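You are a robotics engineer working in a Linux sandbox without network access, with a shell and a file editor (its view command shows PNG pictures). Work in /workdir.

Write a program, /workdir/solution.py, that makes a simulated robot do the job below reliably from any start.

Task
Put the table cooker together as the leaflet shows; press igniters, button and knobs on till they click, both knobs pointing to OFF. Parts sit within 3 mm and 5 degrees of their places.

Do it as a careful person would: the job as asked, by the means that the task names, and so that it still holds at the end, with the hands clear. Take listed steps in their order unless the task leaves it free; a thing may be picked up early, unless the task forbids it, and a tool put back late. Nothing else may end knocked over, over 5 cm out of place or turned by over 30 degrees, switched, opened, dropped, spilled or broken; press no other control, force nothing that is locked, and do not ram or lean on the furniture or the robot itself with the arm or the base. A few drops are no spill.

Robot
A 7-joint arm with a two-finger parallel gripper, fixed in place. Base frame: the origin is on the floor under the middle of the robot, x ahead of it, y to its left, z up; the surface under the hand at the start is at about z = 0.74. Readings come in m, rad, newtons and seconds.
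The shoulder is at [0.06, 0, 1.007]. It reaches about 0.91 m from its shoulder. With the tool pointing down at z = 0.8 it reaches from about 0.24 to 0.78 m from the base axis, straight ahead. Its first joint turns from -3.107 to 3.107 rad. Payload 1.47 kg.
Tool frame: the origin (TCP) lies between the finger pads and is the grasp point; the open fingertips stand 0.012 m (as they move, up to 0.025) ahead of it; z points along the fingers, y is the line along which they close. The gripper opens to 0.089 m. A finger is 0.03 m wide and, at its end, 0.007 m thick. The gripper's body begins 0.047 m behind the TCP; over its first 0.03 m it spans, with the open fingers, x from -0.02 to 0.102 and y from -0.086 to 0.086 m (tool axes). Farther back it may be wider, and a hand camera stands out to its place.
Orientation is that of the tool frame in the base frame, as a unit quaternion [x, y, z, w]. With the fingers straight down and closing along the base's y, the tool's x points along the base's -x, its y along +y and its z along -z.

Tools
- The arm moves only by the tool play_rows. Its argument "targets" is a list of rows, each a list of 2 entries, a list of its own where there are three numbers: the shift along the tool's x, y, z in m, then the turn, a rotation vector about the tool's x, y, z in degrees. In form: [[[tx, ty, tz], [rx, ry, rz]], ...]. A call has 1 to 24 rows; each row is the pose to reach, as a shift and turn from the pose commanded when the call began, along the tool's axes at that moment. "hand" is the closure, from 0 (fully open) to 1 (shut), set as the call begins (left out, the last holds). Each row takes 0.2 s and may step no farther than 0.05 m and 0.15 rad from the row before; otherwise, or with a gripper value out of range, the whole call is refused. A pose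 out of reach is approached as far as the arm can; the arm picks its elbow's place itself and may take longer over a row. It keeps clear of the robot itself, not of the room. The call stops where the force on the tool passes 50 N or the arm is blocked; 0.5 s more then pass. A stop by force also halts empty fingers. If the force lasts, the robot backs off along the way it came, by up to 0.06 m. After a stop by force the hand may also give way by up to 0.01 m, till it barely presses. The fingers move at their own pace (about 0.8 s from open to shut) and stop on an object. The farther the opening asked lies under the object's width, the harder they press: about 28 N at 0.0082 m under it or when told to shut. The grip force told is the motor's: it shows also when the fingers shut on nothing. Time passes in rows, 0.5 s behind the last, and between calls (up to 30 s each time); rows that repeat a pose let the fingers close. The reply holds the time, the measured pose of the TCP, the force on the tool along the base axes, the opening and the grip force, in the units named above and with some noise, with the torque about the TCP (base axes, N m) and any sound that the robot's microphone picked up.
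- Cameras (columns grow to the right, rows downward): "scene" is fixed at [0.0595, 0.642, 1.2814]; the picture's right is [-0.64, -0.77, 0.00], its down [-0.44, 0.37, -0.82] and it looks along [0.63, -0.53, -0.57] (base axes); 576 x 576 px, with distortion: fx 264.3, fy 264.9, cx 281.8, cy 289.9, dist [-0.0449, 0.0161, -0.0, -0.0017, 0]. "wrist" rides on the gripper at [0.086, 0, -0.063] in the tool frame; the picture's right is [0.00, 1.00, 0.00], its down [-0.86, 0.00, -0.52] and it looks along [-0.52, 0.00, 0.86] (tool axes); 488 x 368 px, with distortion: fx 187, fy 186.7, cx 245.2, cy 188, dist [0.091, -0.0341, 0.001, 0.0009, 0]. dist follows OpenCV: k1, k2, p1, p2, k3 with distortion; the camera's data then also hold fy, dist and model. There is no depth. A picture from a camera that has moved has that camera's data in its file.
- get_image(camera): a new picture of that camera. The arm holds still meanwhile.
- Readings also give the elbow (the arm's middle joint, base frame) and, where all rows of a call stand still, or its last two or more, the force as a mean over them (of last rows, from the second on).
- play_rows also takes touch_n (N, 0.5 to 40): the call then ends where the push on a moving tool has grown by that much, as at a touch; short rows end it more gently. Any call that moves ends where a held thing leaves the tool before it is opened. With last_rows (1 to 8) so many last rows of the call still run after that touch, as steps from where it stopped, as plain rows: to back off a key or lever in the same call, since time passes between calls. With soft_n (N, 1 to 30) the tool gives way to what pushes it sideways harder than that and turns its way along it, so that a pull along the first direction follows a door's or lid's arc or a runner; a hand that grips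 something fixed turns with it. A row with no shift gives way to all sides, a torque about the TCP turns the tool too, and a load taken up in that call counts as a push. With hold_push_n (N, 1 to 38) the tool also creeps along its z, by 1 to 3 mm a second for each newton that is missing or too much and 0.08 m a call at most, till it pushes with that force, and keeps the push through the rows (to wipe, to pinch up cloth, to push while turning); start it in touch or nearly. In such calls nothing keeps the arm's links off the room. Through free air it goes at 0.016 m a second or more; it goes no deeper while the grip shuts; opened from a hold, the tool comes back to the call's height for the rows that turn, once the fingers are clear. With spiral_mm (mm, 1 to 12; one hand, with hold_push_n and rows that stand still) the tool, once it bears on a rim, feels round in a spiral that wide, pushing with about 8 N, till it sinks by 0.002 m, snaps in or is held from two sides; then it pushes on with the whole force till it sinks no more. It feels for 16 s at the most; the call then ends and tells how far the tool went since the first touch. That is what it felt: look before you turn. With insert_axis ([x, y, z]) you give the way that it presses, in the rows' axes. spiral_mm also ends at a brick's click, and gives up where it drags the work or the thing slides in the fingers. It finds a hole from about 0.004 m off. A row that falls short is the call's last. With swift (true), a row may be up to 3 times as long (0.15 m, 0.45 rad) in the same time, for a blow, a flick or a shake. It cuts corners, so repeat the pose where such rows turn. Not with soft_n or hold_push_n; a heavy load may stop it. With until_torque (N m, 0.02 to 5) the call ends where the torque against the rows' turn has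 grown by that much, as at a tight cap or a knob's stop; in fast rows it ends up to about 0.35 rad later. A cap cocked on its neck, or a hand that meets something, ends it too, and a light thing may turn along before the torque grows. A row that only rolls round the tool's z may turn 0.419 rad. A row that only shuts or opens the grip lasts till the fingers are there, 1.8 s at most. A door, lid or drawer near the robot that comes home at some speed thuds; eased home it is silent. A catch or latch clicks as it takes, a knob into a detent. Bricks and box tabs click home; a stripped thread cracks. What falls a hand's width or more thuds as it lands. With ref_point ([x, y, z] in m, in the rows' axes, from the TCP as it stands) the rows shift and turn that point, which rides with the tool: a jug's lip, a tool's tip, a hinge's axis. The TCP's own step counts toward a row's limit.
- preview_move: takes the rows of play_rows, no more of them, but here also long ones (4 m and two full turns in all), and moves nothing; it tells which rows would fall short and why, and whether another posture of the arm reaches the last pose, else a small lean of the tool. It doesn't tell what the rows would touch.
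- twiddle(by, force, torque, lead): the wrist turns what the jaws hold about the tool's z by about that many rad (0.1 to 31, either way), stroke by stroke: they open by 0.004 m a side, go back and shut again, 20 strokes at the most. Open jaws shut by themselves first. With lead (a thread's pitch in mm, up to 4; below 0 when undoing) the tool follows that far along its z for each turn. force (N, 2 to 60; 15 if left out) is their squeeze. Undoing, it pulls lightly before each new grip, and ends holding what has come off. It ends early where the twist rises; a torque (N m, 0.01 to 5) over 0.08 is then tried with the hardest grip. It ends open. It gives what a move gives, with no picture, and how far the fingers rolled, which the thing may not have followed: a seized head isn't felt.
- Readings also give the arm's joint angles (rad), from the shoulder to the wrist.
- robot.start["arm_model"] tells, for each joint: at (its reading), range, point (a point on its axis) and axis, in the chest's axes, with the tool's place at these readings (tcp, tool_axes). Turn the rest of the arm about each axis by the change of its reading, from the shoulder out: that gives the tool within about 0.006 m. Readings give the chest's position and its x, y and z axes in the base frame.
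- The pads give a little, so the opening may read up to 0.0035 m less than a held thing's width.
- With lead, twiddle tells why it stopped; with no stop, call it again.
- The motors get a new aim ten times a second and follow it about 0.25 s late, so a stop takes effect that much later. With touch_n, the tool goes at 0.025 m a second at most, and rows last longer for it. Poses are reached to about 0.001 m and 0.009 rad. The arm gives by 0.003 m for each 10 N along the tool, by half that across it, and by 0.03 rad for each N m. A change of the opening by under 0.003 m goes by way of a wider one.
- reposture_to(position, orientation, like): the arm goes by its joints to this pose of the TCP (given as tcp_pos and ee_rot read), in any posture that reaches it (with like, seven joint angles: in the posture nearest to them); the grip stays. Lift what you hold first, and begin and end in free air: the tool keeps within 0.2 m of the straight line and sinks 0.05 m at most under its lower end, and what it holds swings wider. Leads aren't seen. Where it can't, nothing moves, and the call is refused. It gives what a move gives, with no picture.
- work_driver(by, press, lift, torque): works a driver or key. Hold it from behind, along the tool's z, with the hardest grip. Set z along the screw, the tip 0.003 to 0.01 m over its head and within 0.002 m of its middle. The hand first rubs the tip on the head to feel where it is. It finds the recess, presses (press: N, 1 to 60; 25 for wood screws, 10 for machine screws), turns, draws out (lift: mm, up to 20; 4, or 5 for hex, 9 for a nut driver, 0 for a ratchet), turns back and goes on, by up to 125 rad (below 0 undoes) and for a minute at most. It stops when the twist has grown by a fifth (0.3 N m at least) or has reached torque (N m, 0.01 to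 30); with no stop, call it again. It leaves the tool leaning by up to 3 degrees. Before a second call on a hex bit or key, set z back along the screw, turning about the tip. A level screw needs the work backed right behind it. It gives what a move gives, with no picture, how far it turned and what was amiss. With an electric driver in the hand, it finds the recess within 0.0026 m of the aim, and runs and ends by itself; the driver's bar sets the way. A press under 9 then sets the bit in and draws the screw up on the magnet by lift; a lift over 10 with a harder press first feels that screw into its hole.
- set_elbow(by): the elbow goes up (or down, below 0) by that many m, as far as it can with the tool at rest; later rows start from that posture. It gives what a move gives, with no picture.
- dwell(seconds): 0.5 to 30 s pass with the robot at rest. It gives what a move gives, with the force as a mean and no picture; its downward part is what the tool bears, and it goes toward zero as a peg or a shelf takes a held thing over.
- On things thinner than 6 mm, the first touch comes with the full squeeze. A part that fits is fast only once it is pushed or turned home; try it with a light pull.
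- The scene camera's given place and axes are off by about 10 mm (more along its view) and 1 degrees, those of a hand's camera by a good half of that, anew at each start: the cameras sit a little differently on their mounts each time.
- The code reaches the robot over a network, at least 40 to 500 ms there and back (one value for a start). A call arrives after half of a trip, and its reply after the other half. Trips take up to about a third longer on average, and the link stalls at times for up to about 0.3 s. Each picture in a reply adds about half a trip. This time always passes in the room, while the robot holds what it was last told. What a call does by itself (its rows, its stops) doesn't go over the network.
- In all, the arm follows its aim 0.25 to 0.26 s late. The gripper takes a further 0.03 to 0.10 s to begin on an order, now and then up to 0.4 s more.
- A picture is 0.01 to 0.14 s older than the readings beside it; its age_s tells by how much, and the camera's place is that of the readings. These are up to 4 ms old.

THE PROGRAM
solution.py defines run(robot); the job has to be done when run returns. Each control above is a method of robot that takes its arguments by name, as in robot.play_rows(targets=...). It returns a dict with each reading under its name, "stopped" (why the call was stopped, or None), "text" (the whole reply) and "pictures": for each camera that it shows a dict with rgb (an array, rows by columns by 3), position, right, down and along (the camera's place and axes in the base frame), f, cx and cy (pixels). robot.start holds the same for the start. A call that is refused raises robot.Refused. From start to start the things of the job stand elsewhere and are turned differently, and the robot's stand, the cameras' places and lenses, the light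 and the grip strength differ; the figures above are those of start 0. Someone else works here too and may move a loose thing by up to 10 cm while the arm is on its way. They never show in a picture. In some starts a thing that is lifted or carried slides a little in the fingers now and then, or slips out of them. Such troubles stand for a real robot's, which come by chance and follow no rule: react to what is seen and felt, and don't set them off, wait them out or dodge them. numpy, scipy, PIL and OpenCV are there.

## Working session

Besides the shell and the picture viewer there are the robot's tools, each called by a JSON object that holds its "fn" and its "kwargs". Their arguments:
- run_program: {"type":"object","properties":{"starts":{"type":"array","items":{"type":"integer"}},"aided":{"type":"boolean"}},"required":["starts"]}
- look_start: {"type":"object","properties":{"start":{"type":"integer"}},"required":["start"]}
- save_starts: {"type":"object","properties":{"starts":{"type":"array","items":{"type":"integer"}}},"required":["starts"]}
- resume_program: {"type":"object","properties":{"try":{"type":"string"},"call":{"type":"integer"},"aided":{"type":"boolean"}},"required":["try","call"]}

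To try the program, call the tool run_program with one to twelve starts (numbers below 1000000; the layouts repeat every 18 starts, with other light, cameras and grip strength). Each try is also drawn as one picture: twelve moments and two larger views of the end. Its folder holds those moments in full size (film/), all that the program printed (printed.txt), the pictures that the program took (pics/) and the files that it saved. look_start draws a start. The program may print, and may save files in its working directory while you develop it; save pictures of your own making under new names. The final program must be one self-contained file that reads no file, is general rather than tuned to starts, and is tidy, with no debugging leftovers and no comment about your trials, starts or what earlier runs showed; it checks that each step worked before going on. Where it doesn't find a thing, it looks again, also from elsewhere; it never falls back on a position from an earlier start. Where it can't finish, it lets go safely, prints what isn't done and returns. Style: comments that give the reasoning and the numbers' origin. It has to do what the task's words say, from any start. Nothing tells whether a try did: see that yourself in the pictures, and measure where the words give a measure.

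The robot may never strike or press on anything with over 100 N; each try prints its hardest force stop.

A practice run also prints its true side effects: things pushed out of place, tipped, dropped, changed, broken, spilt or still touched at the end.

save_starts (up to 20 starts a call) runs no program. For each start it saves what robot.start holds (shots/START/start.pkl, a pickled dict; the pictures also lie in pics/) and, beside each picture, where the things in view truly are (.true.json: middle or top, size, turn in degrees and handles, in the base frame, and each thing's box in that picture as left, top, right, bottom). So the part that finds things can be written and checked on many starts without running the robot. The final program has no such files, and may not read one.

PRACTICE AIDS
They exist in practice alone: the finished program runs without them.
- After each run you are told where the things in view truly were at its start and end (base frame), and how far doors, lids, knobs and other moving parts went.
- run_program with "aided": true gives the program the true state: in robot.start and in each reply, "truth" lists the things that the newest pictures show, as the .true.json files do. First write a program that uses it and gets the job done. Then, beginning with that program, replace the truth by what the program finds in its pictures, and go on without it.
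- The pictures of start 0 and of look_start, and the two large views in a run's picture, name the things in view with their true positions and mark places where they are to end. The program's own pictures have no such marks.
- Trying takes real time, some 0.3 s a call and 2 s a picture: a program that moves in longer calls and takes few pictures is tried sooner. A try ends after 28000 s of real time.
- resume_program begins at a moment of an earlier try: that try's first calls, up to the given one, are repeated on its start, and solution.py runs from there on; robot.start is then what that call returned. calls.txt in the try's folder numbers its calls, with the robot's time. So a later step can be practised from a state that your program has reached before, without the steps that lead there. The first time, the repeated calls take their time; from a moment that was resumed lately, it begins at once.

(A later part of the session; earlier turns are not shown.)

```bash
cd /workdir/runs; for f in 0[12]*/log.txt; do grep -H "fallen \[(" $f | awk -F', ' '$4>50' | cut -c1-110 | head -6; done | grep -v "0.745\]\|0.753\], 9[01]\|0.754\], 90" | head -50; ls -la */rec.pkl | awk '{print $9}' | cut -c1-3 | uniq -c | tr '\n' ' '; cat /workdir/dev/drop.py; grep -A16 "large flame cap: it slipped" 029_start157/log.txt | grep -v "review\|seated" | cut -c1-170
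```

```text
012_start11/log.txt:[71 p24 t145] fallen [([0.525, 0.689, 0.75], 85, 90, np.float64(0.54))]
013_start29/log.txt:[83 p33 t197] fallen [([0.723, -0.196, 0.765], 90, -109, np.float64(0.29))]
013_start29/log.txt:[96 p39 t236] fallen [([0.525, 0.688, 0.75], 96, 90, np.float64(0.58))]
016_start47/log.txt:[64 p24 t150] fallen [([0.526, 0.689, 0.743], 94, 89, np.float64(0.66))]
017_start55/log.txt:[120 p40 t277] fallen [([0.495, -0.057, 0.791], 90, -15, np.float64(0.58))]
017_start55/log.txt:[126 p43 t308] fallen [([0.495, -0.057, 0.791], 90, -15, np.float64(0.56))]
017_start56/log.txt:[63 p23 t144] fallen [([0.432, 0.229, 0.797], 56, 168, np.float64(0.5))]
017_start56/log.txt:[69 p26 t172] fallen [([0.435, 0.228, 0.791], 90, -17, np.float64(0.5))]
017_start60/log.txt:[100 p32 t253] fallen [([0.507, 0.291, 0.747], 107, 97, np.float64(0.45))]
017_start65/log.txt:[60 p23 t139] fallen [([0.5, 0.292, 0.791], 90, 12, np.float64(0.71))]
017_start65/log.txt:[67 p26 t165] fallen [([0.501, 0.292, 0.791], 90, 10, np.float64(0.66))]
018_start62/log.txt:[62 p23 t169] fallen [([0.456, 0.211, 0.791], 90, -51, np.float64(0.61))]
018_start62/log.txt:[68 p26 t202] fallen [([0.456, 0.211, 0.791], 90, -50, np.float64(0.71))]
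018_start63/log.txt:[694 p172 t1530] fallen [([0.537, 0.036, 0.802], 90, 149, np.float64(0.3))]
018_start63/log.txt:[708 p178 t1586] fallen [([0.543, 0.3, 0.755], 79, -90, np.float64(0.39))]
018_start65/log.txt:[200 p66 t499] fallen [([0.498, 0.175, 0.791], 90, -46, np.float64(0.72))]
018_start65/log.txt:[206 p69 t528] fallen [([0.498, 0.175, 0.791], 90, -46, np.float64(0.78))]
026_start132/log.txt:[67 p24 t184] fallen [([0.506, 0.291, 0.744], 90, 93, np.float64(0.44))]
026_start132/log.txt:[88 p29 t240] fallen [([0.46, -0.507, 0.752], 90, 119, np.float64(0.28))]
026_start132/log.txt:[121 p44 t338] fallen [([0.46, -0.507, 0.752], 90, 131, np.float64(0.29))]
026_start132/log.txt:[178 p71 t507] fallen [([0.46, -0.507, 0.752], 90, 128, np.float64(0.31))]
029_start157/log.txt:[289 p65 t581] fallen [([0.464, 0.424, 0.775], 124, -103, np.float64(0.3))]
029_start157/log.txt:[302 p71 t632] fallen [([0.463, 0.419, 0.772], 57, 80, np.float64(0.47))]
029_start158/log.txt:[172 p40 t354] fallen [([0.668, -0.118, 0.757], 90, -63, np.float64(0.57))]
029_start158/log.txt:[186 p46 t408] fallen [([0.665, -0.114, 0.757], 90, 117, np.float64(0.55))]
029_start158/log.txt:[423 p130 t1072] fallen [([0.574, 0.126, 0.757], 90, 178, np.float64(0.35))]
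029_start158/log.txt:[475 p152 t1238] fallen [([0.24, -0.035, 0.757], 87, -179, np.float64(0.37))]
029_start158/log.txt:[740 p236 t1961] fallen [([0.576, 0.079, 0.759], 78, 179, np.float64(0.44)), ([0.575, 0.1
029_start158/log.txt:[761 p243 t2018] fallen [([0.778, 0.587, 0.757], 90, -52, np.float64(0.3))]
029_start173/log.txt:[67 p24 t177] fallen [([0.526, 0.69, 0.744], 90, 90, np.float64(0.78))]
029_start173/log.txt:[92 p29 t235] fallen [([0.568, -0.128, 0.752], 90, 125, np.float64(0.71))]
      2 006      12 007       2 009       8 010      12 012       6 013       2 015       4 016       6 017       6 018      11 019       3 020       9 026       9 027       9 028       9 029 _carry = Job.carry
RNG, DROPPED = [None], set()
def _carry2(self, plan, lift):
    seat = self.open_seats[0]
    if RNG[0] is None: RNG[0] = np.random.default_rng(int(abs(self.robot.start["ft_force"][0]) * 1e3 + abs(self.table.frame.p[1]) * 1e6))
    rng = RNG[0]
    if seat not in DROPPED and rng.random() < 0.4: DROPPED.add(seat)
    if seat not in DROPPED and norm(plan.goal.p - self.seat_pose(seat).p) < 0.01:
        DROPPED.add(seat)
        away = unit((self.arm.pose.p - plan.goal.p) * [1, 1, 0])
        off = spin(rng.uniform(-0.6, 0.6)) @ away * rng.uniform(0.012, 0.05)
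        self.mover.travel((plan.goal @ self.mover.grip.tool).raised(lift + rng.uniform(0.0, 0.012)).shifted(off))
        self.mover.held.pose = self.arm.pose @ self.mover.grip.part
        self.arm.set_hand(self.mover.grip.opening(0.008))
        self.arm.look()
        log("DROP", seat.name, np.round(off / MM), [(t["centre"], t["tilt"]) for t in self.arm.reply.get("truth") or [] if t["name"] == seat.kind.name])
        raise Lost("dropped on purpose")
    return _carry(self, plan, lift)
Job.carry = _carry2
_look3 = Arm.look
def _look4(self):
    view = _look3(self)
    if self.robot.truth: self.reply = dict(self.reply, truth=self.robot.truth[-1][1])
    return view
Arm.look = _look4
_assemble = Job.assemble
def _assemble2(self):
    while True:
        try:
            return _assemble(self)
        except Hopeless as error:
            if not self.open_seats: raise
            seat = self.open_seats[0]
            print("GAVE UP", seat.name, error)
            self.withdraw(); self.seats.remove(seat)
            if seat.kind in BODIES + CROWNS:
                self.seats = [s for s in self.seats if s.part or s.kind not in CROWNS + CAPS or s.pose.p[1] * seat.pose.p[1] < 0]
Job.assemble = _assemble2
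!! large flame cap: it slipped out of the fingers
[282 p62 t570] lost at [0.521 0.317 0.846] 0.0
[289 p65 t581] fallen [([0.464, 0.424, 0.775], 124, -103, np.float64(0.3))]
[295 p68 t618] cooker [-0.2  0.   0. ] 0.95
[302 p71 t632] fallen [([0.463, 0.419, 0.772], 57, 80, np.float64(0.47))]
[302 p71 t632] large flame cap halt R 0.62 tilt 57 lean 10 10 roll -0.6 -0.1 [ 0.504 -0.026  0.768]
[304 p72 t656] hover [0.1 0.  0. ] 57 0.47 0.47 3
[312 p72 t666] grip 57.7 57.6 [ 0.8  0.4 -0.5] [-1.1, 0.8, 0.2]
[316 p73 t673] in hand [0.93 0.76] [-0.5  0.2  0. ] [ 0.  -0.4  0.1] 0.6
[318 p73 t679] set down 0.7 0
[327 p76 t692] fallen [([0.495, -0.025, 0.753], 0, -78, np.float64(0.78))]
[327 p76 t692] large flame cap direct R 0.5 tilt 0 lean 0 0 roll -0.1 0.1 [0.52  0.319 0.814]
```

```bash
cd /workdir/dev; ls; wc -l src/*; cat /tmp/c2.py; ls /workdir | head -50
```

```text
cam0.py
chain.py
clean.py
crop.py
d10_6.npy
d10_9.npy
data.py
drop.py
e1.py
e2.py
e2lib.py
e3.py
e4.py
e5.py
e6.py
e7.py
e8.py
e9.py
ed.py
fit1.py
fit2.py
held.py
k1.py
k10.py
k11.py
k12.py
k2.py
k3.py
k4.py
k5.py
k6.py
k7.py
k8.py
k9.py
lib0.py
mk.py
ov.py
ovl.py
probe.py
raw.py
rec.py
rec0.py
sheet.py
short.py
sol.py
src
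src_bak3
src_bak4
src_bak5
src_bak6
src_bak7
src_bak8
st.py
st2.py
t1.py
t10.py
t11.py
t12.py
t13.py
t14.py
t15.py
t16.py
t17.py
t18.py
t19.py
t2.py
t3.py
t4.py
t5.py
t6.pkl
t6.py
t7.py
t8.py
t9.py
v1.py
v2.py
v3.py
w1.py
w2.py
w3.py
w4.py
w5.py
w6.py
w7.py
w8.py
w9.py
   279 src/a_geom.py
   194 src/b_models.py
   268 src/c_camera.py
   253 src/d_arm.py
   239 src/e_table.py
   126 src/f_cooker.py
   210 src/g_parts.py
   261 src/h_grips.py
   540 src/i_job.py
  2370 total
from data import *
d,mount,W,table,T=setup('/workdir/runs/029_start158')
kind=BODIES[1]; screens=table.screens(); ims=[]
def lying(mid,head):
    R=align(UP,level(head*DEG)); return Pose(np.array(mid)-R[:,2]*0.01075,R)
for idx in ([43,44,45],[46,43,44],[37,38,39]):
  views=[W[i] for i in idx]
  for head in (117,-63):
    pose=lying((0.6662,-0.1164,0.757),head)
    pose=best_match(kind.shape,pose,views,grid(4*MM,4*MM,MM))[0]
    pose,shares=fit_pose(kind.shape,pose,views,[0.004,0.004,0.0002,0.002,0.002,0.1],(3,2,1.5,1),screens)
    n=[len(seen_edges(kind.shape,pose,v,screens)[0]) for v in views]
    print(idx,head,pose(0.01075*UP).round(4),round(heading(pose.axis)/DEG),shares[:,0].round(2),n,np.mean(n*(shares[:,0]-0.3)).round(1))
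    if idx[0]==43:
      for v in views+[W[46]]:
        c=v.project(pose(0.011*UP)).round().astype(int); h=36; K=6
        im=cv2.resize(v.rgb[c[1]-h:c[1]+h,c[0]-h:c[0]+h],None,fx=K,fy=K,interpolation=cv2.INTER_CUBIC)
        pts,tan,_=seen_edges(kind.shape,pose,v,screens); px,nn=image_normals(v,v.camera.inverse()@pose,pts,tan); off,good=find_edges(v,px,nn,1.0)
        for q,g in zip((px-c+h+.5)*K-.5,good&(abs(off)<mount.slack)): cv2.circle(im,tuple(q.round().astype(int)),2,(0,255,0) if g else (255,0,0),-1)
        ims.append(im)
cv2.imwrite('/tmp/o.png',np.vstack([np.hstack(ims[i:i+4]) for i in (0,4)])[...,::-1])
dev
pics
runs
shots
solution.py
start0
view
```

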